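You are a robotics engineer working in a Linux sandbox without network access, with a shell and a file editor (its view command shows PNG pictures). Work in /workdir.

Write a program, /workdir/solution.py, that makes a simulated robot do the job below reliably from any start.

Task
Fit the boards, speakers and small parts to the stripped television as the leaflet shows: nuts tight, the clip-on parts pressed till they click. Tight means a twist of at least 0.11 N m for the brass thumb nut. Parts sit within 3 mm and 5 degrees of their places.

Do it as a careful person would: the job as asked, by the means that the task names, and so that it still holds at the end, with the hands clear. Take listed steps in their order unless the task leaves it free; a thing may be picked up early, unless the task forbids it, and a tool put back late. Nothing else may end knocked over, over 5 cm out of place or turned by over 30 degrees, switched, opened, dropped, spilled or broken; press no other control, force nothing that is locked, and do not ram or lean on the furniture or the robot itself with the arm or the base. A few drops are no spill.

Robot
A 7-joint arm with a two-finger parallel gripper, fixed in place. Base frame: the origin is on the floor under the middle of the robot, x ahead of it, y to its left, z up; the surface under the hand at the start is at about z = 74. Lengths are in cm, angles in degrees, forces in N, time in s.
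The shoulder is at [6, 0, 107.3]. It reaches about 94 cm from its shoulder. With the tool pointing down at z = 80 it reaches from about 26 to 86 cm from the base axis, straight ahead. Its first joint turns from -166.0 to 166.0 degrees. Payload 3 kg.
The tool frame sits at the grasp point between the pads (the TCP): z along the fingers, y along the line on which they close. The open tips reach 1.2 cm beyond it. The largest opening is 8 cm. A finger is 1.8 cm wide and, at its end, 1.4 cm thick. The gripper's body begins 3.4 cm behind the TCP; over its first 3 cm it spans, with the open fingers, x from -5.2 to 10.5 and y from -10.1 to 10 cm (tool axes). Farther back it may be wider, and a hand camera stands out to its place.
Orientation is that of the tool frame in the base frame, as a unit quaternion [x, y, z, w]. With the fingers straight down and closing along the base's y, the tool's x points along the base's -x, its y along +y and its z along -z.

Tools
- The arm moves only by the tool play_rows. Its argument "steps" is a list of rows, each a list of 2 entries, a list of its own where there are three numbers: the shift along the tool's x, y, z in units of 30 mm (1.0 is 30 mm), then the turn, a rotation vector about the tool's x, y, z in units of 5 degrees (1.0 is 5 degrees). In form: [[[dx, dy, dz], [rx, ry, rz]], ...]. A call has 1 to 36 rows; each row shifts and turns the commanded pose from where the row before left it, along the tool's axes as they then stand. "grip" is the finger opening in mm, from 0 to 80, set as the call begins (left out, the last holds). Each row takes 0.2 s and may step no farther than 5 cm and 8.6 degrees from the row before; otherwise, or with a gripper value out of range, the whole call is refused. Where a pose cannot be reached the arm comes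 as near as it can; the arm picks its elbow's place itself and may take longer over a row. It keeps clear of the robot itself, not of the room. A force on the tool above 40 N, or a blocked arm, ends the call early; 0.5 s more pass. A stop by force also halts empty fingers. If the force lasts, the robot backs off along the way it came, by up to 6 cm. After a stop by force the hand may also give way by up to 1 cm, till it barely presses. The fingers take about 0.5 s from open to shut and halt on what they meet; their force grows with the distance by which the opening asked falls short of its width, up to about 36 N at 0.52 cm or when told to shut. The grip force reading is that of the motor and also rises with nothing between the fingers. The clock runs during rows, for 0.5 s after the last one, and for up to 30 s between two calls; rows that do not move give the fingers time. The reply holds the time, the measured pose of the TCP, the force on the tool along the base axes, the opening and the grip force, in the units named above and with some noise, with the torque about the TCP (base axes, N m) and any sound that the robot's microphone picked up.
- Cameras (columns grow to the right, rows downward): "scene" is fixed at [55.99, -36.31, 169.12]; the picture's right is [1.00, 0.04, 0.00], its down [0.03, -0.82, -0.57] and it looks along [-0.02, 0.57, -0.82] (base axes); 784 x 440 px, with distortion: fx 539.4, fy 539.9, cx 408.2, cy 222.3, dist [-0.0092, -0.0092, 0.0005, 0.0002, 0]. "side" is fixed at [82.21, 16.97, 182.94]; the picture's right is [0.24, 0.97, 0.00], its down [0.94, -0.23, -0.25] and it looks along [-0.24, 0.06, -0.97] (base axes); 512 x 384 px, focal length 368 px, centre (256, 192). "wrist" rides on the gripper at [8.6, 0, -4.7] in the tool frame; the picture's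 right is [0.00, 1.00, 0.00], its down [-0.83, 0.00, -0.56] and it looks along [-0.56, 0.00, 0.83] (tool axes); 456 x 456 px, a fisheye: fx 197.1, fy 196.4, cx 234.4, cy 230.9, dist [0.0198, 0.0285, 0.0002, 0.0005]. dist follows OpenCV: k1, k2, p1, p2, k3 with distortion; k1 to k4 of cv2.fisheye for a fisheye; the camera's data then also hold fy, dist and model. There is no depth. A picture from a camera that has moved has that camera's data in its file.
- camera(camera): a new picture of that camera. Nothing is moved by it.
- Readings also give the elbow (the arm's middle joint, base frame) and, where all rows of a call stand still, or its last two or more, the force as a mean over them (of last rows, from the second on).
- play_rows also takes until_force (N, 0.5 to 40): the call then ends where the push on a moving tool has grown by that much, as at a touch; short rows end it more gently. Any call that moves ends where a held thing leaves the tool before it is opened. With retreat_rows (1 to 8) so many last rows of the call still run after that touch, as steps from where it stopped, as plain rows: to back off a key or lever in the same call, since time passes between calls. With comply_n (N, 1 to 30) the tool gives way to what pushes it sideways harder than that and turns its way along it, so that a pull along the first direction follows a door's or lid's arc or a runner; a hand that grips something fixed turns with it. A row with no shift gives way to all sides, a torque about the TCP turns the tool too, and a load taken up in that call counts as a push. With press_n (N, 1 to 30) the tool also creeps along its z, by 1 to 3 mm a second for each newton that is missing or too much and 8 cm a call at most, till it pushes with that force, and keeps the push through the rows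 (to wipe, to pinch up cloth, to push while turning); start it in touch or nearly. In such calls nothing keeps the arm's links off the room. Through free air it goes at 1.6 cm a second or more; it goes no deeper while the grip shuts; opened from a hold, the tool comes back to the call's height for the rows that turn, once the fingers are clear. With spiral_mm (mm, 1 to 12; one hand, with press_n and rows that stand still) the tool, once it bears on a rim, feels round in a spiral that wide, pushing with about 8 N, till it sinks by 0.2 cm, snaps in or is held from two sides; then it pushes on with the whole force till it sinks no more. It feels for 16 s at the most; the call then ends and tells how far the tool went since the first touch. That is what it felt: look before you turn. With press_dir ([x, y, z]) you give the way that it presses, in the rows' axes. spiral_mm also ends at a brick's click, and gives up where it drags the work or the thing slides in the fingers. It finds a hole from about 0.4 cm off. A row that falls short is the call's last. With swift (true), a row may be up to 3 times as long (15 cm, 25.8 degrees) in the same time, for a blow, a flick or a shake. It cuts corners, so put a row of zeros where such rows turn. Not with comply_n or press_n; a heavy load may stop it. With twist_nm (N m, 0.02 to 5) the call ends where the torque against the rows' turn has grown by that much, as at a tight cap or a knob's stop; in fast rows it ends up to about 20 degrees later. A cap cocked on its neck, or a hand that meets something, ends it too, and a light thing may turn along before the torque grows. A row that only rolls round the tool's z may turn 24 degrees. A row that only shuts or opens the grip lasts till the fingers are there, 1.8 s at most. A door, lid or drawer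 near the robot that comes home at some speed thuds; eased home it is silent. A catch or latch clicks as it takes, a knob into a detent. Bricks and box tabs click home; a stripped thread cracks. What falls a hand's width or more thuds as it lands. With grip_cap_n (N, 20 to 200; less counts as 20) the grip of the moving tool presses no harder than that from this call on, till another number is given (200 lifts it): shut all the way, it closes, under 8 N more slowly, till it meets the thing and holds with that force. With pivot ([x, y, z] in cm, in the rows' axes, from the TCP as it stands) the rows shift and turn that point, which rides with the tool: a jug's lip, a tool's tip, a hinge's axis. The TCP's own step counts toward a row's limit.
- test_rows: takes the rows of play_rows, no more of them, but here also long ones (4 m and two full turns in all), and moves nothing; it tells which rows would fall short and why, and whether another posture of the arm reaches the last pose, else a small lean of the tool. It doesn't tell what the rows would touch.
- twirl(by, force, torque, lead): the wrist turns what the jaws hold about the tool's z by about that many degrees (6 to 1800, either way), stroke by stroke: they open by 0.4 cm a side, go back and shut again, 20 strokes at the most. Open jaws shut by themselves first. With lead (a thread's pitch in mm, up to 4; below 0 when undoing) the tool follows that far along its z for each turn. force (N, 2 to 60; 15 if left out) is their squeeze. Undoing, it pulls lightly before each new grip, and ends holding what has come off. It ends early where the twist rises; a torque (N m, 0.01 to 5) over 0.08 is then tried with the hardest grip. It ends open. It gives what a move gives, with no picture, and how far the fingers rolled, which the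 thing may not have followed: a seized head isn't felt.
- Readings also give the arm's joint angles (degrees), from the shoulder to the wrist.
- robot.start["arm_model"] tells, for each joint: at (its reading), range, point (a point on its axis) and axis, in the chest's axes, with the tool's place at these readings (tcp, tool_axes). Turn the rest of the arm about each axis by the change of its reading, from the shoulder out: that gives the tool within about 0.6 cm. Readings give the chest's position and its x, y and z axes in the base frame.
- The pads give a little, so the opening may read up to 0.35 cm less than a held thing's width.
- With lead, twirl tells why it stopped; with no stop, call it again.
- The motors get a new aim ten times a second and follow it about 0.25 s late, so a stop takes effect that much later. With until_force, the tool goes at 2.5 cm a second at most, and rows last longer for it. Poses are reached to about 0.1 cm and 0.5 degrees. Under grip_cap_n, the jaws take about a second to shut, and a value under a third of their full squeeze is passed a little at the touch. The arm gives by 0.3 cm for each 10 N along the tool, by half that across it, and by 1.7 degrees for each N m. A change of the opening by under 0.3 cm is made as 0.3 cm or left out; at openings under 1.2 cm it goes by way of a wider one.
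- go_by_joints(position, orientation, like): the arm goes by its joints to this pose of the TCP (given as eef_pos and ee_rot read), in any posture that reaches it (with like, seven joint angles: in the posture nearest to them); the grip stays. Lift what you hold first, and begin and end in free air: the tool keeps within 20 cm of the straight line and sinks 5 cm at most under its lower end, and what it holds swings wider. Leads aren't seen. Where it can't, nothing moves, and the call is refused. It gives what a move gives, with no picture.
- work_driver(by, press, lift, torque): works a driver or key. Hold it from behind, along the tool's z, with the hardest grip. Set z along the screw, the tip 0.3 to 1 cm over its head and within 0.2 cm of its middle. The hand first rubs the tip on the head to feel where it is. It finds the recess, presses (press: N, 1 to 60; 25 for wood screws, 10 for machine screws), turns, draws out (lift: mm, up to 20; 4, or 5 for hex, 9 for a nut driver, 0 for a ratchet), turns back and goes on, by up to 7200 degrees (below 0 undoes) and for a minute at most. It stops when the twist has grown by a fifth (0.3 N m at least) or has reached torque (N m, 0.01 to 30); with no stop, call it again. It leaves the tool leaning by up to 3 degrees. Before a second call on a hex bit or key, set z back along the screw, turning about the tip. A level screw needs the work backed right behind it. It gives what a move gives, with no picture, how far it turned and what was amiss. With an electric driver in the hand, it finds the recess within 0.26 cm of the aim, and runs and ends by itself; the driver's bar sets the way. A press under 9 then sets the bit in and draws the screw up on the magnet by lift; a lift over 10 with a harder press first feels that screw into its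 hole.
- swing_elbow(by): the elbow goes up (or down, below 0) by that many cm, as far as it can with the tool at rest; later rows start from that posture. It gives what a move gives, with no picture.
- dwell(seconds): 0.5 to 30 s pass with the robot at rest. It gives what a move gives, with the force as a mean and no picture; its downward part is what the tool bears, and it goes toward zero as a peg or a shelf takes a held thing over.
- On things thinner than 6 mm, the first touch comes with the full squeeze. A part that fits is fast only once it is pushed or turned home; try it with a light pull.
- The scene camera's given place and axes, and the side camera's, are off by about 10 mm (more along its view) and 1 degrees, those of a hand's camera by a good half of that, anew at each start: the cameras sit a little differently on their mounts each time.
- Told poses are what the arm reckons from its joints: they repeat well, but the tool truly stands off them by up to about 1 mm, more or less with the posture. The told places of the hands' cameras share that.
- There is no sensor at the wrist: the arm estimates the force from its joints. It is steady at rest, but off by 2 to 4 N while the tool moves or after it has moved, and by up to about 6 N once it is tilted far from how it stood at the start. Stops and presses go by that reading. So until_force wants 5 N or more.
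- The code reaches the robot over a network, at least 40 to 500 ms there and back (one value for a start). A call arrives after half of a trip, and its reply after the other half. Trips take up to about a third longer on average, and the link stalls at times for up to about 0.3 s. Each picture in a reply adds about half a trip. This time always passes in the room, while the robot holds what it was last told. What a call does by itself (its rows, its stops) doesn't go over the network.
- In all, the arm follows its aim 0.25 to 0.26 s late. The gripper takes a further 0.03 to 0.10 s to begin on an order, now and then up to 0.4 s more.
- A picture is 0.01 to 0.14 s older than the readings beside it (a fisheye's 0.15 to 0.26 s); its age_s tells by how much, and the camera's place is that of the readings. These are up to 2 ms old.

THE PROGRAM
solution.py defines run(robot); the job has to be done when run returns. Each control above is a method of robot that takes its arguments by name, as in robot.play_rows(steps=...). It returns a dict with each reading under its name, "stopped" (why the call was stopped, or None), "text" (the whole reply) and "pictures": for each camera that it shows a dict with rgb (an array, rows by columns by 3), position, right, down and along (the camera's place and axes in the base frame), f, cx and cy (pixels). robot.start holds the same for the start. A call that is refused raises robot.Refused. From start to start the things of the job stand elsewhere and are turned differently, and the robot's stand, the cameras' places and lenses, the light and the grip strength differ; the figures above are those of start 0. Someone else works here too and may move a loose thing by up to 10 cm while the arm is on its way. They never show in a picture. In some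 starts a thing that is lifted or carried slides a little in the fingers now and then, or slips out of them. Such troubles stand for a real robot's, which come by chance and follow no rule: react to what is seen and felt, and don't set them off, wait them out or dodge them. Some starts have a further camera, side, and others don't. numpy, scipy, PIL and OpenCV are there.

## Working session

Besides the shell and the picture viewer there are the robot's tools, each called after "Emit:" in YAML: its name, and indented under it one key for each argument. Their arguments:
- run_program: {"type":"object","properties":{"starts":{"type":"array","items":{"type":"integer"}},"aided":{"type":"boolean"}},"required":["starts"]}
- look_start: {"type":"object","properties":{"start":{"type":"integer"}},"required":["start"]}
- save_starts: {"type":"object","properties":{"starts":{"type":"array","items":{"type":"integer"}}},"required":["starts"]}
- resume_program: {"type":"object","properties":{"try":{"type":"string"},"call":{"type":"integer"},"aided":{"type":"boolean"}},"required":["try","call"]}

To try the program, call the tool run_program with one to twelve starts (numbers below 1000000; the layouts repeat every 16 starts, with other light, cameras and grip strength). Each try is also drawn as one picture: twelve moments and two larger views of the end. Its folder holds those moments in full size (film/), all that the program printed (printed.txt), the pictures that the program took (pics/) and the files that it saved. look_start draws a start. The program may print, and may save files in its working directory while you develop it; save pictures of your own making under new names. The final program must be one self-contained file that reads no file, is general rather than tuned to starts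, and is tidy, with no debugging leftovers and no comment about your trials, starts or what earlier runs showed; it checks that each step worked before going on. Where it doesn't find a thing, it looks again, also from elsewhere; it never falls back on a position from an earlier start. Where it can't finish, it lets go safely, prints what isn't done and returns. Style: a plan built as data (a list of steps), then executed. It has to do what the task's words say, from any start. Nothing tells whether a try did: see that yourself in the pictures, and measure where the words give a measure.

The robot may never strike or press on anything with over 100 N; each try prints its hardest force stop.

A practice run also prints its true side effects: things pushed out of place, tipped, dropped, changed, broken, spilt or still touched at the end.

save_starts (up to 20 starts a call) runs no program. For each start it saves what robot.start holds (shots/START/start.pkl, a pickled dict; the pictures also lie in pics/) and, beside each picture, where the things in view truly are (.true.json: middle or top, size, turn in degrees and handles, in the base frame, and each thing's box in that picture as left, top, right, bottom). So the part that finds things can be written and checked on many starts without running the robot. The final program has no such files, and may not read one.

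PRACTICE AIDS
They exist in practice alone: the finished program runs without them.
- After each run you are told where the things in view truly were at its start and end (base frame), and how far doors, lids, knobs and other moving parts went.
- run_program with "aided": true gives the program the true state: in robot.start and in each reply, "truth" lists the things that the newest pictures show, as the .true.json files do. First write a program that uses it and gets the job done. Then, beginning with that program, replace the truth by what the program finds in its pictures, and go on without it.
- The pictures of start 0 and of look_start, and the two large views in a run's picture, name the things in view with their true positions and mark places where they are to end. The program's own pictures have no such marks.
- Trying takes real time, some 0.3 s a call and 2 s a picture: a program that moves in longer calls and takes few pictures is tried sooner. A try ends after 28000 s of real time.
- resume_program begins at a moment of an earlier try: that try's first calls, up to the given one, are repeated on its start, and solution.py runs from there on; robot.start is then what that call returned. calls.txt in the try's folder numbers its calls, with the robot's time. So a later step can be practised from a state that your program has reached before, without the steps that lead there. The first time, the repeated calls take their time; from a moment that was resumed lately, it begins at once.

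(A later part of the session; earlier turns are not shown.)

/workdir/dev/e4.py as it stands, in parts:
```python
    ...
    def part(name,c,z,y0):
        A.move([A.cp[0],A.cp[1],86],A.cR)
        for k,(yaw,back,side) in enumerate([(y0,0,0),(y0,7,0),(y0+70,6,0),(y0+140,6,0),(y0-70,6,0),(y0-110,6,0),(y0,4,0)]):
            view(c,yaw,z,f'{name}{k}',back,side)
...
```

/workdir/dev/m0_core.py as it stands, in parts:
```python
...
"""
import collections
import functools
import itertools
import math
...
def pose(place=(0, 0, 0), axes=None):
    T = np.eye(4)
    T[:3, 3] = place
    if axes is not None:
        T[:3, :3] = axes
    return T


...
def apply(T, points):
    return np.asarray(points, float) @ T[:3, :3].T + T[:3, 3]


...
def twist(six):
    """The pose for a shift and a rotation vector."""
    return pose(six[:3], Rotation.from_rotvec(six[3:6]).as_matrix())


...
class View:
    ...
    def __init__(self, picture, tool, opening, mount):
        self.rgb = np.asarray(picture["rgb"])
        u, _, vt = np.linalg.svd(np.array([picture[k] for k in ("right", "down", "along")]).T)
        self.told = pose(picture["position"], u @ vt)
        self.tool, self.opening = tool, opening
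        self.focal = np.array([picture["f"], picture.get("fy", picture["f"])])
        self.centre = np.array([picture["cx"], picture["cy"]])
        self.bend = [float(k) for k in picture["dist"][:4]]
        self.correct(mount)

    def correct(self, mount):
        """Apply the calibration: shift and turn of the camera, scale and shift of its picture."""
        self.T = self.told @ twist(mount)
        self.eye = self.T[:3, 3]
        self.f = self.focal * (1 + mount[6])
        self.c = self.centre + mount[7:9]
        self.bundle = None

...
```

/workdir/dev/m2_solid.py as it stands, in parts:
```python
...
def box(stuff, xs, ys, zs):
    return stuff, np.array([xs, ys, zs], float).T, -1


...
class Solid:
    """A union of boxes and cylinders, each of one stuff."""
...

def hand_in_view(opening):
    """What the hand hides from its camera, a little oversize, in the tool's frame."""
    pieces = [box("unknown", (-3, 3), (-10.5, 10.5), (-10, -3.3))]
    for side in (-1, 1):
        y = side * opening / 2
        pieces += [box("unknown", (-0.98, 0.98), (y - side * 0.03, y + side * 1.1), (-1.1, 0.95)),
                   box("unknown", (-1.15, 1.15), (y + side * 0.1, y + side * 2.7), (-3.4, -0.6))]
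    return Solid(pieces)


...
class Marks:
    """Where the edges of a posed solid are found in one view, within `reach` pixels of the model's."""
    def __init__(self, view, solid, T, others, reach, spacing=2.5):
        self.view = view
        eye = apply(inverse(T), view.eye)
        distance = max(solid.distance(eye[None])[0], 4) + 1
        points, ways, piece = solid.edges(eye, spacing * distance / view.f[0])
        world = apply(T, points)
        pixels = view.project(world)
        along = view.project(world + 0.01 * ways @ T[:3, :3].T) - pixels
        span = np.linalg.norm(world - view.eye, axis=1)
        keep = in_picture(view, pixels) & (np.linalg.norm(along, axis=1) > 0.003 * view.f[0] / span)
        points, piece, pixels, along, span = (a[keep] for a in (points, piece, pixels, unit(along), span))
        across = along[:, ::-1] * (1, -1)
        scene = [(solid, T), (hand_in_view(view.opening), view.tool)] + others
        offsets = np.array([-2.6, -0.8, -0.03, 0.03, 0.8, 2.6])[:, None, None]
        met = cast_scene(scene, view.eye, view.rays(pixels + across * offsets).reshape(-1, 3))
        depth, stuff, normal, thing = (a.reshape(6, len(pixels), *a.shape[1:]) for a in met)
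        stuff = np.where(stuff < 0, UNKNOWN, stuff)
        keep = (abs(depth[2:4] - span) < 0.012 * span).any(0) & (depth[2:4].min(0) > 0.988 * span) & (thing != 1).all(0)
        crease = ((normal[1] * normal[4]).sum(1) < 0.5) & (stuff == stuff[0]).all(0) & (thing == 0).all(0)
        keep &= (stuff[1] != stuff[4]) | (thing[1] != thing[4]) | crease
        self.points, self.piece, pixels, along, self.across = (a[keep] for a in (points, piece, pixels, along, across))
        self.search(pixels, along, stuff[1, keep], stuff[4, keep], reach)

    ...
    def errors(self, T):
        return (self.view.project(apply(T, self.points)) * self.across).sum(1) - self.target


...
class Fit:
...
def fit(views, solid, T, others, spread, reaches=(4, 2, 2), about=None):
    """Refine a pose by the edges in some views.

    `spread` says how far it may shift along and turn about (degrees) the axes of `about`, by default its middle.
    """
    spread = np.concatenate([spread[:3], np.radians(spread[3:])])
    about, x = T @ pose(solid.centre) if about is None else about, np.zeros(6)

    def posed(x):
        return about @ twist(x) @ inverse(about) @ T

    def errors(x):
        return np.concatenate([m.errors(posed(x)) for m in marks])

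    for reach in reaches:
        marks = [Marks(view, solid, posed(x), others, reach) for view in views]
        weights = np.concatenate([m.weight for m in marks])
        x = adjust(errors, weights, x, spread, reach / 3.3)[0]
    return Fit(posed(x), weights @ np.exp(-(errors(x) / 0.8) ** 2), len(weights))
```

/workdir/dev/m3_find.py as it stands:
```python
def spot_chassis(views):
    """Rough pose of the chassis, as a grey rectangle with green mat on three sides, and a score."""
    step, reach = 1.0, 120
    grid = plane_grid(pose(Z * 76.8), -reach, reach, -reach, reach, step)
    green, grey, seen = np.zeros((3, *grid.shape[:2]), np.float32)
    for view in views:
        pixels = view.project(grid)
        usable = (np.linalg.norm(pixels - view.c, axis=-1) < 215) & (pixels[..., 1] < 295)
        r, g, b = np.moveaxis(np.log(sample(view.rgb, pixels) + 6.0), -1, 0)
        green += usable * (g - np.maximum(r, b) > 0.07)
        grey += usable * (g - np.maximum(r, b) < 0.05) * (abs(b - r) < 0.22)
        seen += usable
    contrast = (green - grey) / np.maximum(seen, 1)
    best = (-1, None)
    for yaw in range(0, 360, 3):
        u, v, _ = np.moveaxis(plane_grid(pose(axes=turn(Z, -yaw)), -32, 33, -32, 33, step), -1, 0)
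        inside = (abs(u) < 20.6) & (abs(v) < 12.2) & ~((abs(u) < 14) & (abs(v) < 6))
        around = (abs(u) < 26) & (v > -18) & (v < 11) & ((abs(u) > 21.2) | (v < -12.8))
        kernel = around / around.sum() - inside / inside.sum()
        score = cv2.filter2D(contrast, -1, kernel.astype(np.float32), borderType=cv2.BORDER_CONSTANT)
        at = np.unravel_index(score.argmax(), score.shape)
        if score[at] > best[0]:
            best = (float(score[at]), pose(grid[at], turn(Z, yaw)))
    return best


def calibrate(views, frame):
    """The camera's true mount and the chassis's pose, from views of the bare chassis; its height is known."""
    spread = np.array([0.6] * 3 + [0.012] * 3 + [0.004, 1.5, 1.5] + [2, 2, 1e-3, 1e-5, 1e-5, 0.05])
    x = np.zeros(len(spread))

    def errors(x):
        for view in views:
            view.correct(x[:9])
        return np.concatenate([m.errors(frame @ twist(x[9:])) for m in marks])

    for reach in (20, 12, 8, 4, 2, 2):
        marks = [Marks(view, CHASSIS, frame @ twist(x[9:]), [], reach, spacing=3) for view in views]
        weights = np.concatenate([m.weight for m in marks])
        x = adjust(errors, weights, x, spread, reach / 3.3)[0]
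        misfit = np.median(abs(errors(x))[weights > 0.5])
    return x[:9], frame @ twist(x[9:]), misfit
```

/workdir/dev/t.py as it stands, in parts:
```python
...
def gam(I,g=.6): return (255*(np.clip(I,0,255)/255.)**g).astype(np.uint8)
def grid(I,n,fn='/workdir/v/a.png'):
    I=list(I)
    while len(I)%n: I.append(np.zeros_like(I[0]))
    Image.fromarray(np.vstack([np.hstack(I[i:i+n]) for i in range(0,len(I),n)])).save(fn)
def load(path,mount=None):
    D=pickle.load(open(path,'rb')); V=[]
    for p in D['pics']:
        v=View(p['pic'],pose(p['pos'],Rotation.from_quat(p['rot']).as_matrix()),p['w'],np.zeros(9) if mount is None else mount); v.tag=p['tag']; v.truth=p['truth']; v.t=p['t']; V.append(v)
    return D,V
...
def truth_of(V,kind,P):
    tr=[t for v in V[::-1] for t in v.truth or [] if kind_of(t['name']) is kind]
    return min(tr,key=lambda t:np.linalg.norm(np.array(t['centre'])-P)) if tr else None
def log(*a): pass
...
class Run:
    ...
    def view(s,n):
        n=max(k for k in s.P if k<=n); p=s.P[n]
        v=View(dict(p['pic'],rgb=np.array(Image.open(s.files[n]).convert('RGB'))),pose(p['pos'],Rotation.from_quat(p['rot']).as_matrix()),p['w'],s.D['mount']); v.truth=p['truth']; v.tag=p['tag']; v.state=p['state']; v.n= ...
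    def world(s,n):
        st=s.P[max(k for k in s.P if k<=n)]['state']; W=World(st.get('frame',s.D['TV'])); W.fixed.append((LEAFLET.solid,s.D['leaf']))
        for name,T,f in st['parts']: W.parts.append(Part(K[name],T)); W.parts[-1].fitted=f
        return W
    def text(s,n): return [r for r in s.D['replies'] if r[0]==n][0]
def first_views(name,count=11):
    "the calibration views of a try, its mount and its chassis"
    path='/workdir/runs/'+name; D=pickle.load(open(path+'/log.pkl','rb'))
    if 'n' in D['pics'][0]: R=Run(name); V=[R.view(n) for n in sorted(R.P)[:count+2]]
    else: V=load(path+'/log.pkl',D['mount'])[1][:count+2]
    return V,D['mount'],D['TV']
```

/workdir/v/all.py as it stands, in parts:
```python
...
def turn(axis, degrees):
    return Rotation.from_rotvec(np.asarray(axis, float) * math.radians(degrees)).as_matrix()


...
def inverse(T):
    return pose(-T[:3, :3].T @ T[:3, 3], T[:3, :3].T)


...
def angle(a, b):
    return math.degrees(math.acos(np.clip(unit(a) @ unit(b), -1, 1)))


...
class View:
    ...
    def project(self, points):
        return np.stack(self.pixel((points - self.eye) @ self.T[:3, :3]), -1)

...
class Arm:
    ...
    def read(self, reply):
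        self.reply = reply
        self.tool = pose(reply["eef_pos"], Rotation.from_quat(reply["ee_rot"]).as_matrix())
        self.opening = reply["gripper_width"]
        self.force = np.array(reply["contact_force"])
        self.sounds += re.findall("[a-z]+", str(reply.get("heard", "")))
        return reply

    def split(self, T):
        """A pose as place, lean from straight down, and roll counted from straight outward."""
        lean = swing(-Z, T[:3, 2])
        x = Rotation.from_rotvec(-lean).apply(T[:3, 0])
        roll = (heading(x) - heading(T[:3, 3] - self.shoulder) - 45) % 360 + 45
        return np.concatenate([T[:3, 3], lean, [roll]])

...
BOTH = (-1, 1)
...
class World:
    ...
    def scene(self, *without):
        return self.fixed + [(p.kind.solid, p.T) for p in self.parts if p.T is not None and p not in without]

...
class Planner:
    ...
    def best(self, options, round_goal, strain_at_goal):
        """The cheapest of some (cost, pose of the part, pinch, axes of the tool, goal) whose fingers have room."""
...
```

View /workdir/v/a.png

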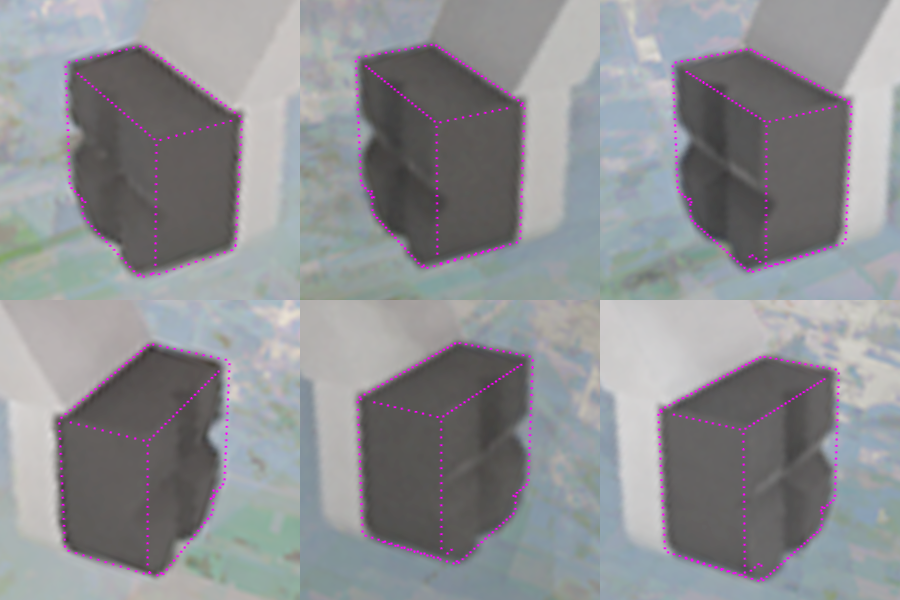

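```bash
cd /workdir; export OMP_NUM_THREADS=1 OPENBLAS_NUM_THREADS=1; cp -r dev /tmp/dev_bak_2100; python - <<'E'
import re
def sub(f,a,b,n=1):
    s=open(f).read(); assert a in s,(f,a); open(f,'w').write(s.replace(a,b) if n==0 else s.replace(a,b,n))
sub('dev/m0_core.py','self.tool, self.opening = tool, opening','self.tool, self.opening, self.hand = tool, opening, hand_in_view(opening)')
sub('dev/m0_core.py','import collections\n','import collections\nimport copy\n')
sub('dev/m2_solid.py','(hand_in_view(view.opening), view.tool)','(view.hand, view.tool)')
sub('dev/m3b_search.py','(hand_in_view(view.opening), view.tool)','(view.hand, view.tool)')
sub('dev/m2_solid.py','''def hand_in_view(opening):
    """What the hand hides from its camera, a little oversize, in the tool's frame."""
    pieces = [box("unknown", (-3, 3), (-10.5, 10.5), (-10, -3.3))]
''','''PALM = box("unknown", (-3, 3), (-10.5, 10.5), (-10, -3.3))
OPEN_PADS = Solid([box("charcoal", (-x, x), (4 * side, 4.9 * side), zs)
                   for side in (-1, 1) for x, zs in ((0.92, (-0.54, 0.91)), (0.63, (0, 1.13)))])


def hand_in_view(opening):
    """What the hand hides from its camera, a little oversize, in the tool's frame."""
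    pieces = [PALM]
''')
sub('dev/m3_find.py','''    """The camera's true mount and the chassis's pose, from views of the bare chassis; its height is known."""
''','''    """The camera's true mount and the chassis's pose, from views of the bare chassis and of the open pads."""
    steady = copy.copy(views[0])
    steady.rgb, steady.hand = np.median([view.rgb for view in views], 0), Solid([PALM])
''')
sub('dev/m3_find.py','''        for view in views:
            view.correct(x[:9])
        return np.concatenate([m.errors(frame @ twist(x[9:])) for m in marks])
''','''        for view in views + [steady]:
            view.correct(x[:9])
        return np.concatenate([m.errors(frame @ twist(x[9:])) for m in marks] + [pads.errors(steady.tool)])
''')
sub('dev/m3_find.py','''        weights = np.concatenate([m.weight for m in marks])
''','''        pads = Marks(steady, OPEN_PADS, steady.tool, [], reach, spacing=1)
        weights = np.concatenate([m.weight for m in marks] + [pads.weight * (PADW if reach < 12 else 0)])
''')
E
cat > /tmp/a.py <<'E'
exec(open('/workdir/dev/t.py').read())
out={}
for name in sys.argv[1:]:
    R=Run(name); ns=sorted(R.P); V=[R.view(n) for n in ns[1:12]]; W=R.world(ns[20])
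    sets=[]
    tags=[R.P[n]['tag'] for n in ns]
    # first three views of each step, with the state at the pick look
    for tag in sorted({t for t in tags if t!=''}):
        k=[n for n in ns if R.P[n]['tag']==tag]
        if len(k)<5: continue
        sets.append((tag,k[:3],k[3]))
    for PADW in (0,3,20):
        for v in V: v.correct(np.zeros(9))
        mount,TV,mis=calibrate(V,R.D['TV']); out[name,PADW]=mount,TV
        R.D['mount']=mount; rows=[]
        for tag,k,kp in sets:
            W=R.world(kp); vs=[R.view(n) for n in k]; vp=R.view(kp)
            p=min([p for p in W.parts if p.T is not None and not p.fitted],key=lambda p:np.linalg.norm(p.centre-apply(vp.tool,(0,0,3.5))))
            if np.linalg.norm(p.centre-apply(vp.tool,(0,0,3.5)))>4 or vp.state['held'] is not None: continue
            f=fit(vs,p.kind.solid,p.T,W.scene(p),np.array([.2]*3+[3]*3),(4,2,2))
            g=fit([vp],p.kind.solid,f.T,W.scene(p),np.array([.2,.2,.001,.01,.01,1]),about=pose(p.centre))
            c=apply(f.T,p.kind.solid.centre); d=(apply(g.T,p.kind.solid.centre)-c)@vp.tool[:3,:3]; t=truth_of(vs,p.kind,c)
            e=c-t['centre'] if t and np.linalg.norm(c-t['centre'])<.5 else np.full(3,np.nan)
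            rows.append(np.r_[f.share,d[:2],e])
        rows=np.array(rows); print(name,PADW,f'mis {mis:.3f} share {rows[:,0].mean():.3f} prepick mean',rows[:,1:3].mean(0).round(2),'rms',np.sqrt((rows[:,1:3]**2).mean(0)).round(2),'err',np.nanmean(rows[:,3:],0).round(2),np.nanstd(rows[:,3:],0).round(2),(TV[:3,3]-R.D['TV'][:3,3]).round(2),flush=True)
E
(python /tmp/a.py 017_start9 017_start3 014_start1 > /tmp/o1 2>&1 &  python /tmp/a.py 017_start12 017_start5 > /tmp/o2 2>&1; wait; cat /tmp/o1 /tmp/o2)
```

```text
017_start9 0 mis 0.369 share 0.558 prepick mean [-0.02 -0.02] rms [0.06 0.03] err [ 0.03 -0.15  0.03] [0.03 0.03 0.04] [-0.  0. -0.]
017_start9 3 mis 0.394 share 0.434 prepick mean [-0.04  0.07] rms [0.09 0.08] err [ 0.02 -0.15  0.07] [0.05 0.05 0.04] [-0.01  0.03 -0.  ]
017_start9 20 mis 0.456 share 0.418 prepick mean [-0.06  0.08] rms [0.1  0.09] err [ 0.02 -0.15  0.14] [0.05 0.06 0.04] [0.03 0.06 0.  ]
017_start3 0 mis 0.292 share 0.521 prepick mean [-0.01 -0.  ] rms [0.03 0.02] err [-0.12  0.08  0.04] [0.02 0.04 0.03] [-0. -0. -0.]
017_start3 3 mis 0.312 share 0.349 prepick mean [-0.01 -0.09] rms [0.03 0.11] err [-0.11  0.08  0.03] [0.06 0.05 0.03] [ 0.02 -0.03 -0.  ]
017_start3 20 mis 0.323 share 0.311 prepick mean [ 0.   -0.13] rms [0.05 0.15] err [-0.12  0.08  0.06] [0.07 0.07 0.04] [ 0.04 -0.03 -0.  ]
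014_start1 0 mis 0.294 share 0.522 prepick mean [-0.   -0.02] rms [0.03 0.03] err [-0.07  0.01  0.08] [0.02 0.02 0.03] [-0.  0. -0.]
014_start1 3 mis 0.307 share 0.424 prepick mean [-0.02 -0.05] rms [0.06 0.07] err [-0.08 -0.    0.04] [0.04 0.03 0.04] [ 0.   -0.02 -0.  ]
014_start1 20 mis 0.316 share 0.396 prepick mean [-0.02 -0.07] rms [0.07 0.08] err [-0.08  0.    0.04] [0.04 0.04 0.04] [ 0.01 -0.02 -0.  ]
017_start12 0 mis 0.323 share 0.538 prepick mean [ 0. -0.] rms [0.02 0.02] err [0.12 0.01 0.05] [0.03 0.04 0.03] [-0. -0. -0.]
017_start12 3 mis 0.329 share 0.546 prepick mean [0. 0.] rms [0.02 0.02] err [0.12 0.01 0.06] [0.03 0.04 0.03] [-0.01 -0.    0.  ]
017_start12 20 mis 0.345 share 0.537 prepick mean [0. 0.] rms [0.03 0.03] err [0.11 0.01 0.04] [0.03 0.04 0.03] [-0.03 -0.02  0.  ]
017_start5 0 mis 0.299 share 0.569 prepick mean [0.01 0.  ] rms [0.06 0.02] err [ 0.04 -0.08  0.03] [0.05 0.02 0.03] [-0. -0. -0.]
017_start5 3 mis 0.316 share 0.469 prepick mean [0.01 0.06] rms [0.06 0.06] err [ 0.04 -0.06  0.05] [0.04 0.02 0.03] [-0.01  0.02 -0.  ]
017_start5 20 mis 0.327 share 0.412 prepick mean [0.   0.08] rms [0.07 0.09] err [ 0.03 -0.06  0.07] [0.05 0.03 0.03] [-0.01  0.03  0.  ]
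```

```bash
cd /workdir; export OMP_NUM_THREADS=1 OPENBLAS_NUM_THREADS=1; cp /tmp/dev_bak_2100/m3_find.py dev/m3_find.py; cat >> dev/m3_find.py <<'E'


def find_pads(views):
    """Where the middle between the pads truly is in the told frame of the tool, from views with open fingers."""
    steady = copy.copy(views[0])
    steady.rgb, steady.hand = np.median([view.rgb for view in views], 0), Solid([PALM])
    seen = fit([steady], OPEN_PADS, steady.tool, [], np.array([0.05, 0.1, 0.03, 0.01, 0.01, 0.01]), (5, 3, 2, 2))
    return apply(inverse(steady.tool), seen.T[:3, 3]) * (seen.share > 0.25)
E
cat > /tmp/a.py <<'E'
exec(open('/workdir/dev/t.py').read())
for name in sorted(d.split('/')[-1] for d in glob.glob('/workdir/runs/01[347]_*') if glob.glob(d+'/log.pkl')):
    V,mount,TV=first_views(name); V=[v for v in V[1:] if v.opening>7.9][:11]
    steady = copy.copy(V[0]); steady.rgb, steady.hand = np.median([view.rgb for view in V], 0), Solid([PALM])
    print(name,find_pads(V).round(2),fit([steady], OPEN_PADS, steady.tool, [], np.array([0.05, 0.1, 0.03, 0.01, 0.01, 0.01]), (5, 3, 2, 2)).share)
E
python /tmp/a.py
```

```text
013_start10 [ 0.11  0.03 -0.  ] 0.32744478987616416
013_start13 [-0.04  0.09 -0.02] 0.35491147435876697
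013_start2 [ 0.07 -0.1  -0.01] 0.37898160502647144
013_start20 [ 0.08 -0.01 -0.03] 0.32460593315834324
013_start24 [-0.08 -0.03 -0.01] 0.363287343240824
013_start7 [-0.06  0.08 -0.01] 0.3290747607627604
014_start1 [ 0.02  0.05 -0.06] 0.3381878579876889
014_start3 [ 0.02  0.09 -0.  ] 0.3192038017222161
014_start5 [ 0.   -0.07  0.03] 0.327346456003849
017_start1 [ 0.05  0.05 -0.02] 0.3460089907453715
017_start12 [-0.07 -0.01  0.06] 0.3480501135338682
017_start3 [ 0.02  0.12 -0.  ] 0.32168261954535404
017_start5 [ 0.01 -0.09  0.03] 0.32518967017643424
017_start9 [ 0.06 -0.1   0.01] 0.29487484404394754
```

```bash
cd /workdir; export OMP_NUM_THREADS=1 OPENBLAS_NUM_THREADS=1; sed -i 's/(seen.share > 0.25)$/(seen.share > 0.2)/' dev/m3_find.py; cat > dev/c_held.py <<'E'
exec(open('/workdir/dev/t.py').read())
def held_pose(view,solid,in_hand,scene):
    spread=np.array([.03,.03,.06,.4,1.2,.4]); best=None
    for dx,dz,ry in [(0,0,0)]+[(0,s*d,0) for s in BOTH for d in (.2,.4,.6)]+[(0,d,s*a) for s in BOTH for a in (4,9,15) for d in (-.2,0,.2)]+[(s*.25,0,0) for s in BOTH]:
        f=fit([view],solid,view.tool@pose((dx,0,dz),turn(Y,ry))@in_hand,scene,spread,(3,2),about=view.tool)
        f.odds=f.share*(1-.25*abs(dz)-.012*abs(ry)-.6*abs(dx)-.08*any((dx,dz,ry)))
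        if best is None: first=best=f
        if f.odds>best.odds: best=f
    return first,best
if __name__=='__main__':
  for name in sys.argv[1:]:
    R=Run(name); pads=find_pads([v for v in first_views(name)[0][1:12] if v.opening>7.9]); print('#',name,pads.round(2))
    for n,p in R.P.items():
        st=p['state']
        if not st or st['held'] is None or (R.P.get(n-2) or R.P.get(n-1) or {'state':{'held':None}})['state']['held'] is not None: continue
        v=R.view(n); W=R.world(n); part=W.parts[st['held']]; k=part.kind
        if v.opening<.2 or v.opening>k.solid.radius*2+.3: continue
        v.tool=v.tool@pose(pads); ih=pose(-pads*(1,0,1))@st['in_hand']; t=truth_of([v],k,v.tool[:3,3]); 
        if t and np.linalg.norm(t['centre']-apply(v.tool@ih,k.solid.centre))>1: t=None
        t0=time.time(); a,b=held_pose(v,k.solid,ih,W.scene(part)); d=lambda f:np.r_[(inverse(v.tool)@f.T@inverse(ih))[:3,3].round(2),Rotation.from_matrix((inverse(v.tool)@f.T@inverse(ih))[:3,:3]).as_rotvec(degrees=True)[1].round(1)]
        e=lambda f:(apply(f.T,k.solid.centre)-t['centre']).round(1) if t else ''
        if a is not b or a.share<.3 or abs(d(a)[:3]).max()>.08: print(n,k.name[:10],f'{a.share:.2f}',d(a),e(a),*([f'| {b.share:.2f}',d(b),e(b),t and t['tilt'],round(angle(b.T[:3,2],Z))] if a is not b else []),flush=True)
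E
(python dev/c_held.py 017_start9 017_start3 014_start1 014_start5 > /tmp/o1 2>&1 &  python dev/c_held.py 017_start12 017_start5 017_start1 014_start3 > /tmp/o2 2>&1; wait; cat /tmp/o1 /tmp/o2 | sed 's/  */ /g; s/\[ /[/g; s/ \]/]/g')
```

```text
# 017_start9 [0.06 -0.1 0.01]
85 nylon spac 0.09 [0. 0.04 -0.02 0.3] [0.1 -0.2 -0.1] | 0.30 [-0.01 -0. -0.23 0.3] [0.1 -0.2 0.1] 0 0
215 supply boa 0.14 [0.05 0.02 -0.02 0.4] [0.2 -0. 0.] | 0.18 [0.03 0.02 -0.09 2.1] [0.2 -0.1 0.1] 1 2
244 timing boa 0.19 [0. 0.02 -0.05 -1.2] [0.1 -0. 0.1]
279 tin shield 0.15 [0.07 -0.06 -0.04 0.8] [0.2 0. 0.1]
309 speaker 0.17 [-0. 0.03 -0.05 -0.7] [0.1 -0. 0.]
340 speaker 0.54 [-0.1 -0.01 -0.04 0.1] [0. -0.2 -0.]
448 cable sadd 0.20 [0.01 0.03 -0.05 -2.] | 0.41 [0.02 0.01 -0.2 1.4] None 1
489 key block 0.13 [0.01 0.02 0.03 -0.9] | 0.18 [0.2 0.02 -0.06 -2.3] None 2
# 017_start3 [0.02 0.12 -0.]
61 nylon spac 0.06 [0.01 0. 0.06 0.6] [-0.1 -0.1 -0.3] | 0.47 [-0.02 0.02 -0.33 -0.7] [-0.1 -0.1 0.1] 1 1
113 nylon spac 0.37 [-0.02 0.01 -0.09 0.3] [-0.1 0.1 0.]
167 main board 0.32 [-0.05 -0.05 -0. -0.1] [-0. -0.1 0.] | 0.47 [-0.15 -0.02 -0.06 0.3] [-0.1 -0. 0.1] 0 0
207 thumb nut 0.11 [0.01 -0. 0.04 -0.3] [0.2 0.2 -0.] | 0.15 [0. 0.02 0.02 -4.3] [0.2 0.3 0.] 0 4
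238 thumb nut 0.07 [-0. 0. -0.02 0.2] [-0.2 0.2 0.3] | 0.39 [0.02 -0.07 0.31 0.2] [-0.1 0.1 -0.] 0 0
243 thumb nut 0.09 [-0.01 -0. -0.04 0.3] [0.2 -0.1 0.3] | 0.12 [0.01 -0. -0.33 0.2] [0.2 -0.1 0.6] 0 1
252 thumb nut 0.13 [0.01 -0.05 0.07 0.5] [-0.2 0.1 0.3] | 0.35 [-0.02 -0.12 0.31 0.4] [-0.1 0.1 0.] 0 0
278 thumb nut 0.25 [-0.01 -0.05 -0. 0.4] [-0. 0.1 -0.]
286 thumb nut 0.20 [-0.01 -0.05 -0.05 -0.5] [0.2 -0. -0.1]
317 thumb nut 0.12 [-0.01 0. -0.03 -0.2] [0.2 0. 0.1] | 0.18 [-0. -0.03 0.18 -3.8] [0.2 -0.1 -0.1] 0 3
323 thumb nut 0.12 [0. 0.01 0.01 0.1] [0.2 0. 0.1] | 0.19 [0.01 -0.01 0.24 0.3] [0.1 0. -0.2] 0 0
329 thumb nut 0.07 [-0. 0.02 -0.03 0.3] [0.2 0. 0.3] | 0.20 [0.01 -0.01 0.02 15.] [-0. 0.2 0.2] 0 15
335 thumb nut 0.12 [0.01 -0.02 0.05 0.1] [-0.2 -0.1 0.2] | 0.16 [0.01 -0.01 0.07 -4.] [-0.3 -0.1 0.2] 0 4
340 thumb nut 0.08 [-0. -0.01 -0. -0.] [0. -0.2 0.2] | 0.15 [0. -0.02 -0.22 3.5] [0.1 -0.1 0.5] 0 3
381 thumb nut 0.15 [0.01 -0.02 0.04 -0.3] [0.1 0.1 -0.]
412 thumb nut 0.12 [0.01 -0.01 0.05 -0.3] [0.1 0.2 0.4] | 0.19 [-0.02 -0.04 0.53 -0.9] [0.1 0.1 -0.1] 0 0
418 thumb nut 0.13 [-0. -0.01 -0. -0.5] [0.1 0.1 0.3] | 0.26 [-0. -0.05 0.44 -0.9] [0.1 0.1 -0.1] 0 1
424 thumb nut 0.13 [-0.01 -0. -0.05 -0.1] [0.1 0.2 0.4] | 0.21 [-0.01 -0.02 0.14 14.4] [-0.1 0.3 0.3] 0 15
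430 thumb nut 0.11 [-0. 0.02 -0.02 0.8] [0.1 0.2 0.6] | 0.25 [-0.01 -0.06 0.57 -0.4] [0.1 0.1 -0.] 0 0
436 thumb nut 0.11 [0. -0.01 0.01 -0.1] [0.1 0.1 0.5] | 0.21 [-0.02 -0.04 0.55 -0.6] [0.1 0.1 -0.] 0 0
441 thumb nut 0.10 [0. 0. 0.01 0.1] [0.1 -0.1 0.6] | 0.13 [0. -0.01 0.43 0.1] [0.1 -0. 0.1] 0 0
482 thumb nut 0.10 [-0.01 -0. -0.03 -0.4] [-0.3 -0.2 -0.3] | 0.20 [-0.26 -0.03 -0.06 -0.6] [-0.6 -0.1 -0.2] 0 1
513 thumb nut 0.18 [-0.01 -0.04 -0.01 0.1] [0.2 0. -0.1]
519 thumb nut 0.14 [-0.01 -0.01 -0.04 -0.] [-0.2 -0.2 -0.1]
524 thumb nut 0.10 [0.01 -0.01 0.02 0.1] [0.1 -0.2 -0.1]
552 heat sink 0.38 [-0.05 0.01 -0.09 -0.4] [-0.1 0.1 0.] | 0.54 [0.05 0.01 -0.13 -6.2] [-0.1 0.1 0.1] 1 6
# 014_start1 [0.02 0.05 -0.06]
49 nylon spac 0.09 [0.01 0. 0.03 0.2] [-0.1 -0. -0.2] | 0.46 [-0. 0.03 -0.22 -0.5] [-0.1 -0. 0.1] 1 1
115 nylon spac 0.15 [0.01 0.02 0.07 -0.2] [-0.2 -0. -0.1] | 0.34 [-0.01 -0.02 -0.19 -0.1] [-0.2 -0.1 0.2] 1 0
137 main board 0.54 [-0.1 -0.01 -0.16 -0.1] [-0.1 0. 0.1]
295 heat sink 0.52 [0. -0.01 0.11 0.8] [-0.1 0. 0.1]
336 mains inle 0.30 [-0.02 0.02 -0.11 -0.9] [-0.1 -0.2 0.1] | 0.42 [-0.02 0.01 -0.18 1.4] [-0.1 -0.2 0.2] 0 2
361 supply boa 0.44 [-0.12 0.04 -0.02 0.1] [-0. 0. 0.1]
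411 tin shield 0.19 [0. 0.02 0.03 1.3] [-0. 0.1 0.2] | 0.48 [0.07 0. 0.14 -1.] [-0. 0.1 0.1] 1 1
521 cable sadd 0.15 [0. -0.01 -0.05 1.6] | 0.43 [-0.02 -0.02 -0.24 1.3] None 1
562 cable sadd 0.39 [-0.01 0. -0.12 -0.] 
587 key block 0.26 [0.02 0.04 0.14 1.] | 0.39 [0. 0.03 0.23 -0.7] None 1
# 014_start5 [0. -0.07 0.03]
49 nylon spac 0.28 [0. -0.02 0.03 0.5] [0.1 -0.1 -0.]
71 nylon spac 0.14 [-0.01 0.01 -0.07 -0.2] [0.1 0. -0.2] | 0.16 [-0.01 0.01 -0.26 0.1] [0.1 0. 0.] 2 0
110 nylon spac 0.14 [0. 0.01 0.02 0.] [0.1 0.1 -0.1] | 0.19 [-0.26 0.03 -0.04 -0.1] [-0.2 0.1 -0.1] 180 0
132 nylon spac 0.27 [0.01 0.02 0.03 0.2] [-0. -0. -0.]
154 main board 0.44 [-0. 0.11 -0.04 -0.2] [0. -0. -0.]
177 thumb nut 0.13 [0. -0. 0.01 -0.1] [0. 0.1 -0.3] | 0.18 [0.01 0.03 -0.15 9.6] [0.2 0.1 -0.2] 1 10
223 thumb nut 0.22 [-0.01 0.04 -0.04 -0.2] [0.1 -0. 0.]
247 thumb nut 0.12 [-0.01 0.01 -0.04 -0.] [-0.1 -0.1 0.4] | 0.40 [-0.02 -0. 0.17 0.4] [-0. -0.1 0.2] 0 1
300 socket pla 0.75 [-0.1 0.01 -0.04 -0.3] 
344 mains inle 0.56 [-0.04 0.15 0.01 0.8] [-0.1 -0.2 0.]
391 tin shield 0.47 [0.02 0.13 -0.03 0.2] [-0. -0.1 0.]
493 cable sadd 0.16 [-0.01 -0.01 -0.06 2.3] | 0.42 [-0.29 0.01 -0.13 0.2] None 0
522 key block 0.15 [-0.02 0.05 -0.05 2.4] | 0.28 [0.04 0.03 -0.24 2.1] None 2
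# 017_start12 [-0.07 -0.01 0.06]
50 nylon spac 0.14 [0.01 -0. 0.07 0.3] [0.1 -0. -0.1] | 0.43 [-0.25 -0.06 0. -0.] [-0.1 0.1 -0.] 1 0
76 nylon spac 0.29 [-0. -0.02 -0.01 0.] [0. 0.1 0.1]
158 mains inle 0.39 [-0.01 -0.09 -0.06 0.4] [0.2 -0.1 0.1]
189 supply boa 0.44 [0.1 -0.1 0.03 0.3] [0.2 -0. 0.]
219 timing boa 0.63 [-0.04 -0.1 -0.06 -1.5] [0.1 0. 0.1]
285 speaker 0.61 [0.05 -0.12 0.03 0.4] [0.1 0. 0.]
314 speaker 0.56 [0.13 -0.07 0.03 0.] [0.1 -0. 0.]
552 key block 0.42 [0.05 -0.09 -0.02 -0.9] | 0.57 [0.23 -0.09 -0.14 -0.1] None 0
# 017_start5 [0.01 -0.09 0.03]
91 nylon spac 0.15 [0. 0.01 0.01 0.2] [0. 0.1 -0.2] | 0.20 [-0. 0.01 -0.2 0.1] [-0. 0.1 -0.] 179 0
117 nylon spac 0.07 [-0. 0. -0.03 0.1] [-0. -0.1 -0.2] | 0.20 [-0.01 -0.02 -0.27 0.5] [-0. -0.1 0.1] 2 1
190 mains inle 0.52 [-0.02 0.12 0. 0.2] [-0.1 -0. -0.]
228 timing boa 0.58 [0. 0.12 -0.02 -0.1] [0. -0. -0.]
263 tin shield 0.47 [0.05 0.13 -0.06 -0.4] [0. -0. 0.]
295 speaker 0.28 [-0.11 0.05 0.07 -0.6] [-0.1 0. -0.1] | 0.53 [-0.02 0.13 -0. 0.7] [-0. -0.1 -0.] 0 1
325 speaker 0.21 [-0.04 0.02 0.08 -0.6] [-0. 0.1 -0.1] | 0.32 [-0.14 0.1 0.24 -3.1] [-0.2 0.1 -0.3] 0 3
389 cable sadd 0.45 [-0.02 -0.02 -0.1 1.6] 
425 key block 0.51 [0.03 0.14 -0.04 -0.3] 
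# 017_start1 [0.05 0.05 -0.02]
50 nylon spac 0.46 [-0.02 0.02 -0.13 -0.8] [-0.1 -0. -0.]
170 nylon spac 0.38 [-0.02 -0.01 -0.12 0.5] [-0. -0. -0.]
196 main board 0.51 [-0.09 0.02 -0.02 0.4] [-0.1 0. -0.]
315 thumb nut 0.11 [0. -0. 0.01 0.4] | 0.16 [-0.01 -0. -0.27 -4.3] None 4
396 thumb nut 0.18 [-0. -0.02 -0.03 0.] [0.1 -0. 0.]
427 thumb nut 0.11 [0.01 0.01 0.04 0.1] [0.1 -0. 0.3] | 0.23 [-0.02 -0.05 0.32 -0.8] [0.1 -0.1 -0.] 0 0
433 thumb nut 0.09 [-0.01 0.01 -0.04 0.4] [0.1 -0.1 0.4] | 0.20 [0. -0.02 0.03 14.9] [0.2 0.2 0.4] 0 16
439 thumb nut 0.14 [-0. 0.01 -0.01 0.6] [0.1 -0.1 0.5] | 0.22 [-0.02 -0.03 0.13 14.5] [0.2 0.1 0.4] 0 15
445 thumb nut 0.12 [-0.01 0.02 -0.06 0.1] [0.2 0. 0.5] | 0.22 [0.01 -0.01 0.05 14.9] [0.2 0.3 0.4] 0 16
451 thumb nut 0.12 [-0.01 0.01 -0.05 0.5] [0.2 0. 0.5] | 0.20 [0.01 -0.01 0.04 14.9] [0.2 0.3 0.5] 0 16
456 thumb nut 0.07 [-0.01 0. -0.05 0.3] [0. -0.1 0.5] | 0.38 [0.01 -0.05 0.32 0.1] [0. -0. 0.1] 0 1
497 thumb nut 0.19 [0. -0.04 0.02 -0.4] [-0.1 -0.5 -0.2]
528 thumb nut 0.14 [-0.01 0. -0.04 -0.2] [-0.1 -0.5 0.1] | 0.17 [-0.01 -0.03 0.37 -0.5] [-0.1 -0.5 -0.3] 0 0
534 thumb nut 0.12 [-0.01 0. -0.05 -0.5] [-0.1 -0.5 0.2] | 0.16 [-0. 0.03 -0.23 0.1] [-0.1 -0.5 0.4] 0 1
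540 thumb nut 0.11 [0. -0.01 0.01 -0.1] [-0.1 -0.5 0.2] | 0.20 [-0. 0.02 -0.21 0.3] [-0.1 -0.5 0.4] 0 1
546 thumb nut 0.11 [-0.01 0. -0.05 0.1] [0.5 0.1 0.3] | 0.29 [-0.01 -0.03 0.58 -1.1] [0.5 0.1 -0.3] 0 1
551 thumb nut 0.13 [0.01 -0.01 0.06 0.5] [-0.4 0. 0.3] | 0.27 [0.02 -0.04 0.47 0.2] [-0.4 0.1 -0.2] 0 1
# 014_start3 [0.02 0.09 -0.]
59 nylon spac 0.06 [0. -0.01 0.02 0.1] [-0. 0.1 -0.2] | 0.41 [0. 0.03 -0.22 -0.5] [-0.1 0.1 0.] 2 0
103 nylon spac 0.38 [-0.02 0.04 -0.13 -0.5] [0. 0.2 0.]
149 main board 0.28 [-0.09 -0.04 0.02 -0.] [0. -0.1 0.] | 0.42 [-0.13 -0.04 -0.1 0.7] [-0. -0.2 0.1] 0 1
197 thumb nut 0.43 [-0.03 -0.01 -0.11 -0.7] [-0.1 0.1 0.]
293 heat sink 0.46 [-0.06 0.03 -0.01 -1.6] [-0.1 0.1 0.1] | 0.52 [0.02 0.04 0. -6.3] [-0.1 0.1 0.1] 1 6
359 supply boa 0.42 [0.07 -0.06 -0.3 -0.] [-0.1 0.1 -0.]
409 tin shield 0.20 [0. -0.03 -0.04 -1.6] [-0. 0. 0.1] | 0.51 [-0.06 -0.06 -0.11 0.2] [-0. 0.1 0.1] 0 0
448 speaker 0.23 [-0.03 -0.07 0.1 1.] [-0. 0.1 -0.] | 0.28 [-0.1 -0.09 0.22 -0.8] [0. -0. -0.2] 1 1
558 cable sadd 0.42 [-0.04 0. -0.1 0.2] 
583 key block 0.34 [-0.01 -0.15 -0. -1.9] 
```

```bash
cd /workdir; export OMP_NUM_THREADS=1 OPENBLAS_NUM_THREADS=1; cat > /tmp/a.py <<'E'
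exec(open('/workdir/dev/t.py').read())
for name in ['017_start9','017_start12']:
    R=Run(name); A=[]
    for n,p in R.P.items():
        T=pose(p['pos'],Rotation.from_quat(p['rot']).as_matrix()); pic=p['pic']; A.append(np.r_[apply(inverse(T),pic['position']),np.array(pic['right'])@T[:3,:3],np.array(pic['along'])@T[:3,:3]])
    A=np.array(A); print(A.mean(0),A.std(0),abs(A-A.mean(0)).max(0))
print(pic)
R=Run('017_start9'); I=[]
for n in (170,215,244,309,340,387):
    v=R.view(n); c=v.project(v.tool[:3,3]); print(n,v.opening,c.round(1))
    im=gam(v.rgb[290:400,170:300]); im=cv2.resize(im,None,fx=2.6,fy=2.6,interpolation=cv2.INTER_CUBIC)
    for s in BOTH:
        for q in v.project(apply(v.tool,[(.92,s*(v.opening/2+.9),z) for z in np.linspace(-.54,.91,8)])): cv2.circle(im,(int(((q[0]+.5-170)*2.6-.5)*16),int(((q[1]+.5-290)*2.6-.5)*16)),12,(255,0,255),-1,cv2.LINE_AA,4)
    I.append(im)
grid(I,3)
E
python /tmp/a.py
```

```text
[ 8.606 -0.003 -4.656 -0.001  1.     0.    -0.562 -0.001  0.827] [0.088 0.102 0.019 0.001 0.    0.001 0.001 0.001 0.001] [0.184 0.192 0.07  0.002 0.    0.003 0.003 0.003 0.002]
[ 8.565 -0.008 -4.679  0.001  1.     0.    -0.562  0.     0.827] [0.079 0.066 0.016 0.001 0.    0.001 0.001 0.001 0.001] [0.146 0.154 0.052 0.002 0.    0.003 0.003 0.003 0.002]
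{'position': array([42.89, 25.73, 98.46]), 'right': array([-0.709,  0.705,  0.   ]), 'down': array([0.585, 0.588, 0.559]), 'along': array([ 0.394,  0.397, -0.829]), 'f': 197.1, 'cx': 234.4, 'cy': 230.9, 'fy': 196.4, 'dist': array([0.02 , 0.029, 0.   , 0.001]), 'model': 'fisheye', 'age_s': 0.221}
170 2.72 [234.5 335. ]
215 2.72 [230.8 335.6]
244 0.76 [230.8 334.6]
309 2.56 [231.1 334.9]
340 2.56 [236.1 333.6]
387 2.12 [235.2 335.5]
```

View /workdir/v/a.png

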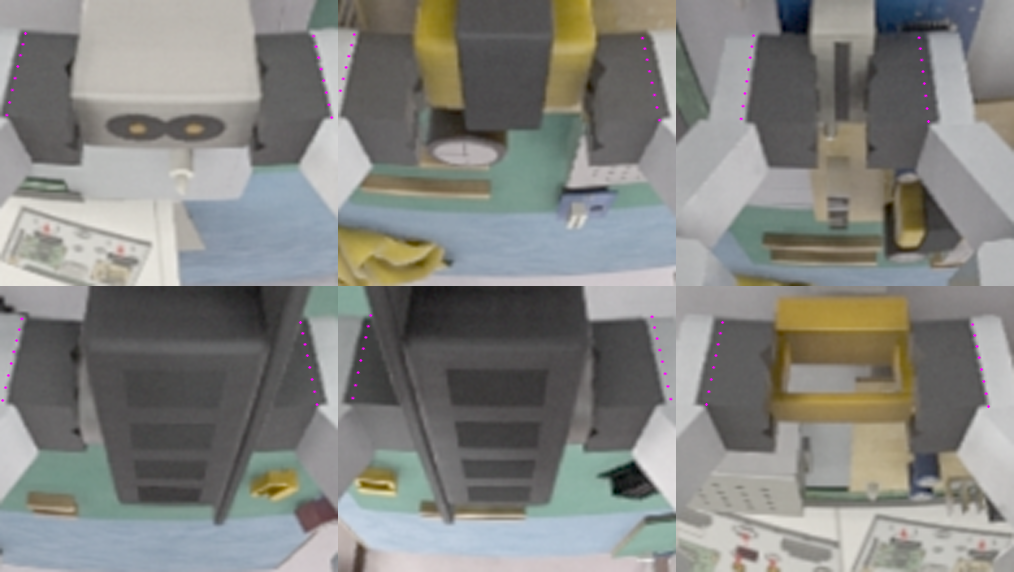

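```bash
cd /workdir; export OMP_NUM_THREADS=1 OPENBLAS_NUM_THREADS=1; cat > /tmp/a.py <<'E'
exec(open('/workdir/dev/t.py').read())
for name in ['017_start9','017_start12','017_start3','017_start5','017_start1']:
    R=Run(name); A=[];b=[];P=[]
    for n,p in R.P.items():
        T=pose(p['pos'],Rotation.from_quat(p['rot']).as_matrix()); pic=p['pic']; A.append(np.hstack([T[:3,:3],np.eye(3)])); b.append(pic['position']-T[:3,3]); P.append(T[:3,3])
    A=np.vstack(A); b=np.concatenate(b); x=np.linalg.lstsq(A,b,rcond=None)[0]; r=(b-A@x).reshape(-1,3); print(name,x.round(3),r.std(0).round(3),abs(r).max(0).round(2))
    P=np.array(P); B=np.c_[P-P.mean(0),np.ones(len(P))]; y=np.linalg.lstsq(B,r,rcond=None)[0]; print('   slope/10cm',(10*y[:3].T).round(3).tolist(),(r-B@y).std(0).round(3))
R=Run('017_start9'); print(R.text(167)[4][:600]); print([r[1] for r in R.D['replies'][:12]])
E
python /tmp/a.py; python - <<'E'
import pickle
d=pickle.load(open('/workdir/shots/9/start.pkl','rb')) if __import__('os').path.exists('/workdir/shots/9/start.pkl') else None
print(d and (d['eef_pos'],d['ee_rot'],{k:v for k,v in d['pictures']['wrist'].items() if k!='rgb'}))
E
```

```text
017_start9 [ 8.577  0.002 -4.72  -0.033 -0.133 -0.064] [0.016 0.018 0.016] [0.04 0.06 0.04]
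   slope/10cm [[-0.001, -0.001, -0.004], [-0.0, -0.001, 0.005], [-0.001, -0.001, -0.007]] [0.015 0.018 0.016]
017_start12 [ 8.579  0.002 -4.749  0.078  0.065 -0.071] [0.018 0.016 0.016] [0.07 0.04 0.04]
   slope/10cm [[0.001, -0.0, -0.002], [-0.003, -0.001, 0.003], [0.0, -0.0, -0.001]] [0.018 0.016 0.016]
017_start3 [ 8.578  0.    -4.73  -0.119  0.046 -0.071] [0.017 0.016 0.017] [0.04 0.04 0.06]
   slope/10cm [[0.002, -0.001, -0.001], [-0.001, -0.0, -0.001], [0.001, 0.003, 0.003]] [0.016 0.016 0.016]
017_start5 [ 8.578 -0.    -4.715  0.041 -0.125 -0.055] [0.016 0.018 0.017] [0.05 0.05 0.05]
   slope/10cm [[0.001, 0.002, 0.001], [0.002, 0.002, 0.002], [-0.001, 0.001, -0.001]] [0.016 0.018 0.016]
017_start1 [ 8.58  -0.    -4.752 -0.085  0.052 -0.071] [0.015 0.019 0.017] [0.04 0.07 0.05]
   slope/10cm [[0.001, 0.0, 0.001], [0.002, -0.001, 0.002], [-0.001, 0.0, -0.001]] [0.015 0.018 0.016]
t: 358.1
eef_pos: [57.81, 11.36, 76.89]
ee_rot: [0.763, -0.647, 0.009, 0.002]
contact_force: [0.3, -1.4, -1.4]
mean force: [0.38, -1.36, -1.26]
moment: [-0.14, 0.14, 0.06]
gripper_width: 2.72
finger_force: 44.0
joint angles: [10.8, 29.9, 1.3, 129.5, -4.4, 20.2, -83.4]
elbow: [28.48, 4.5, 130.6]
joints allow a turn about the tool's z of: [250.0, -160.0]
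chest position: [0.0, -0.02, 107.3]
chest axes: [[1.0, 0.0, 0.0], [0.0, 1.0, 0.0], [0.0, 0.0, 1.0]]
['play_rows', 'play_rows', 'play_rows', 'play_rows', 'play_rows', 'play_rows', 'play_rows', 'play_rows', 'play_rows', 'play_rows', 'play_rows', 'play_rows']
([43.46, 21.61, 98.77], [0.003, 1.0, 0.001, 0.0], {'position': array([ 34.87,  21.54, 103.41]), 'right': array([0.0073, 1.    , 0.002 ]), 'down': array([ 0.8263, -0.007 ,  0.5632]), 'along': array([ 0.5632, -0.0025, -0.8264]), 'f': 197.1, 'cx': 234.4, 'cy': 230.9, 'fy': 196.4, 'dist': array([0.0198, 0.0285, 0.0002, 0.0005]), 'model': 'fisheye', 'age_s': 0.226})
```

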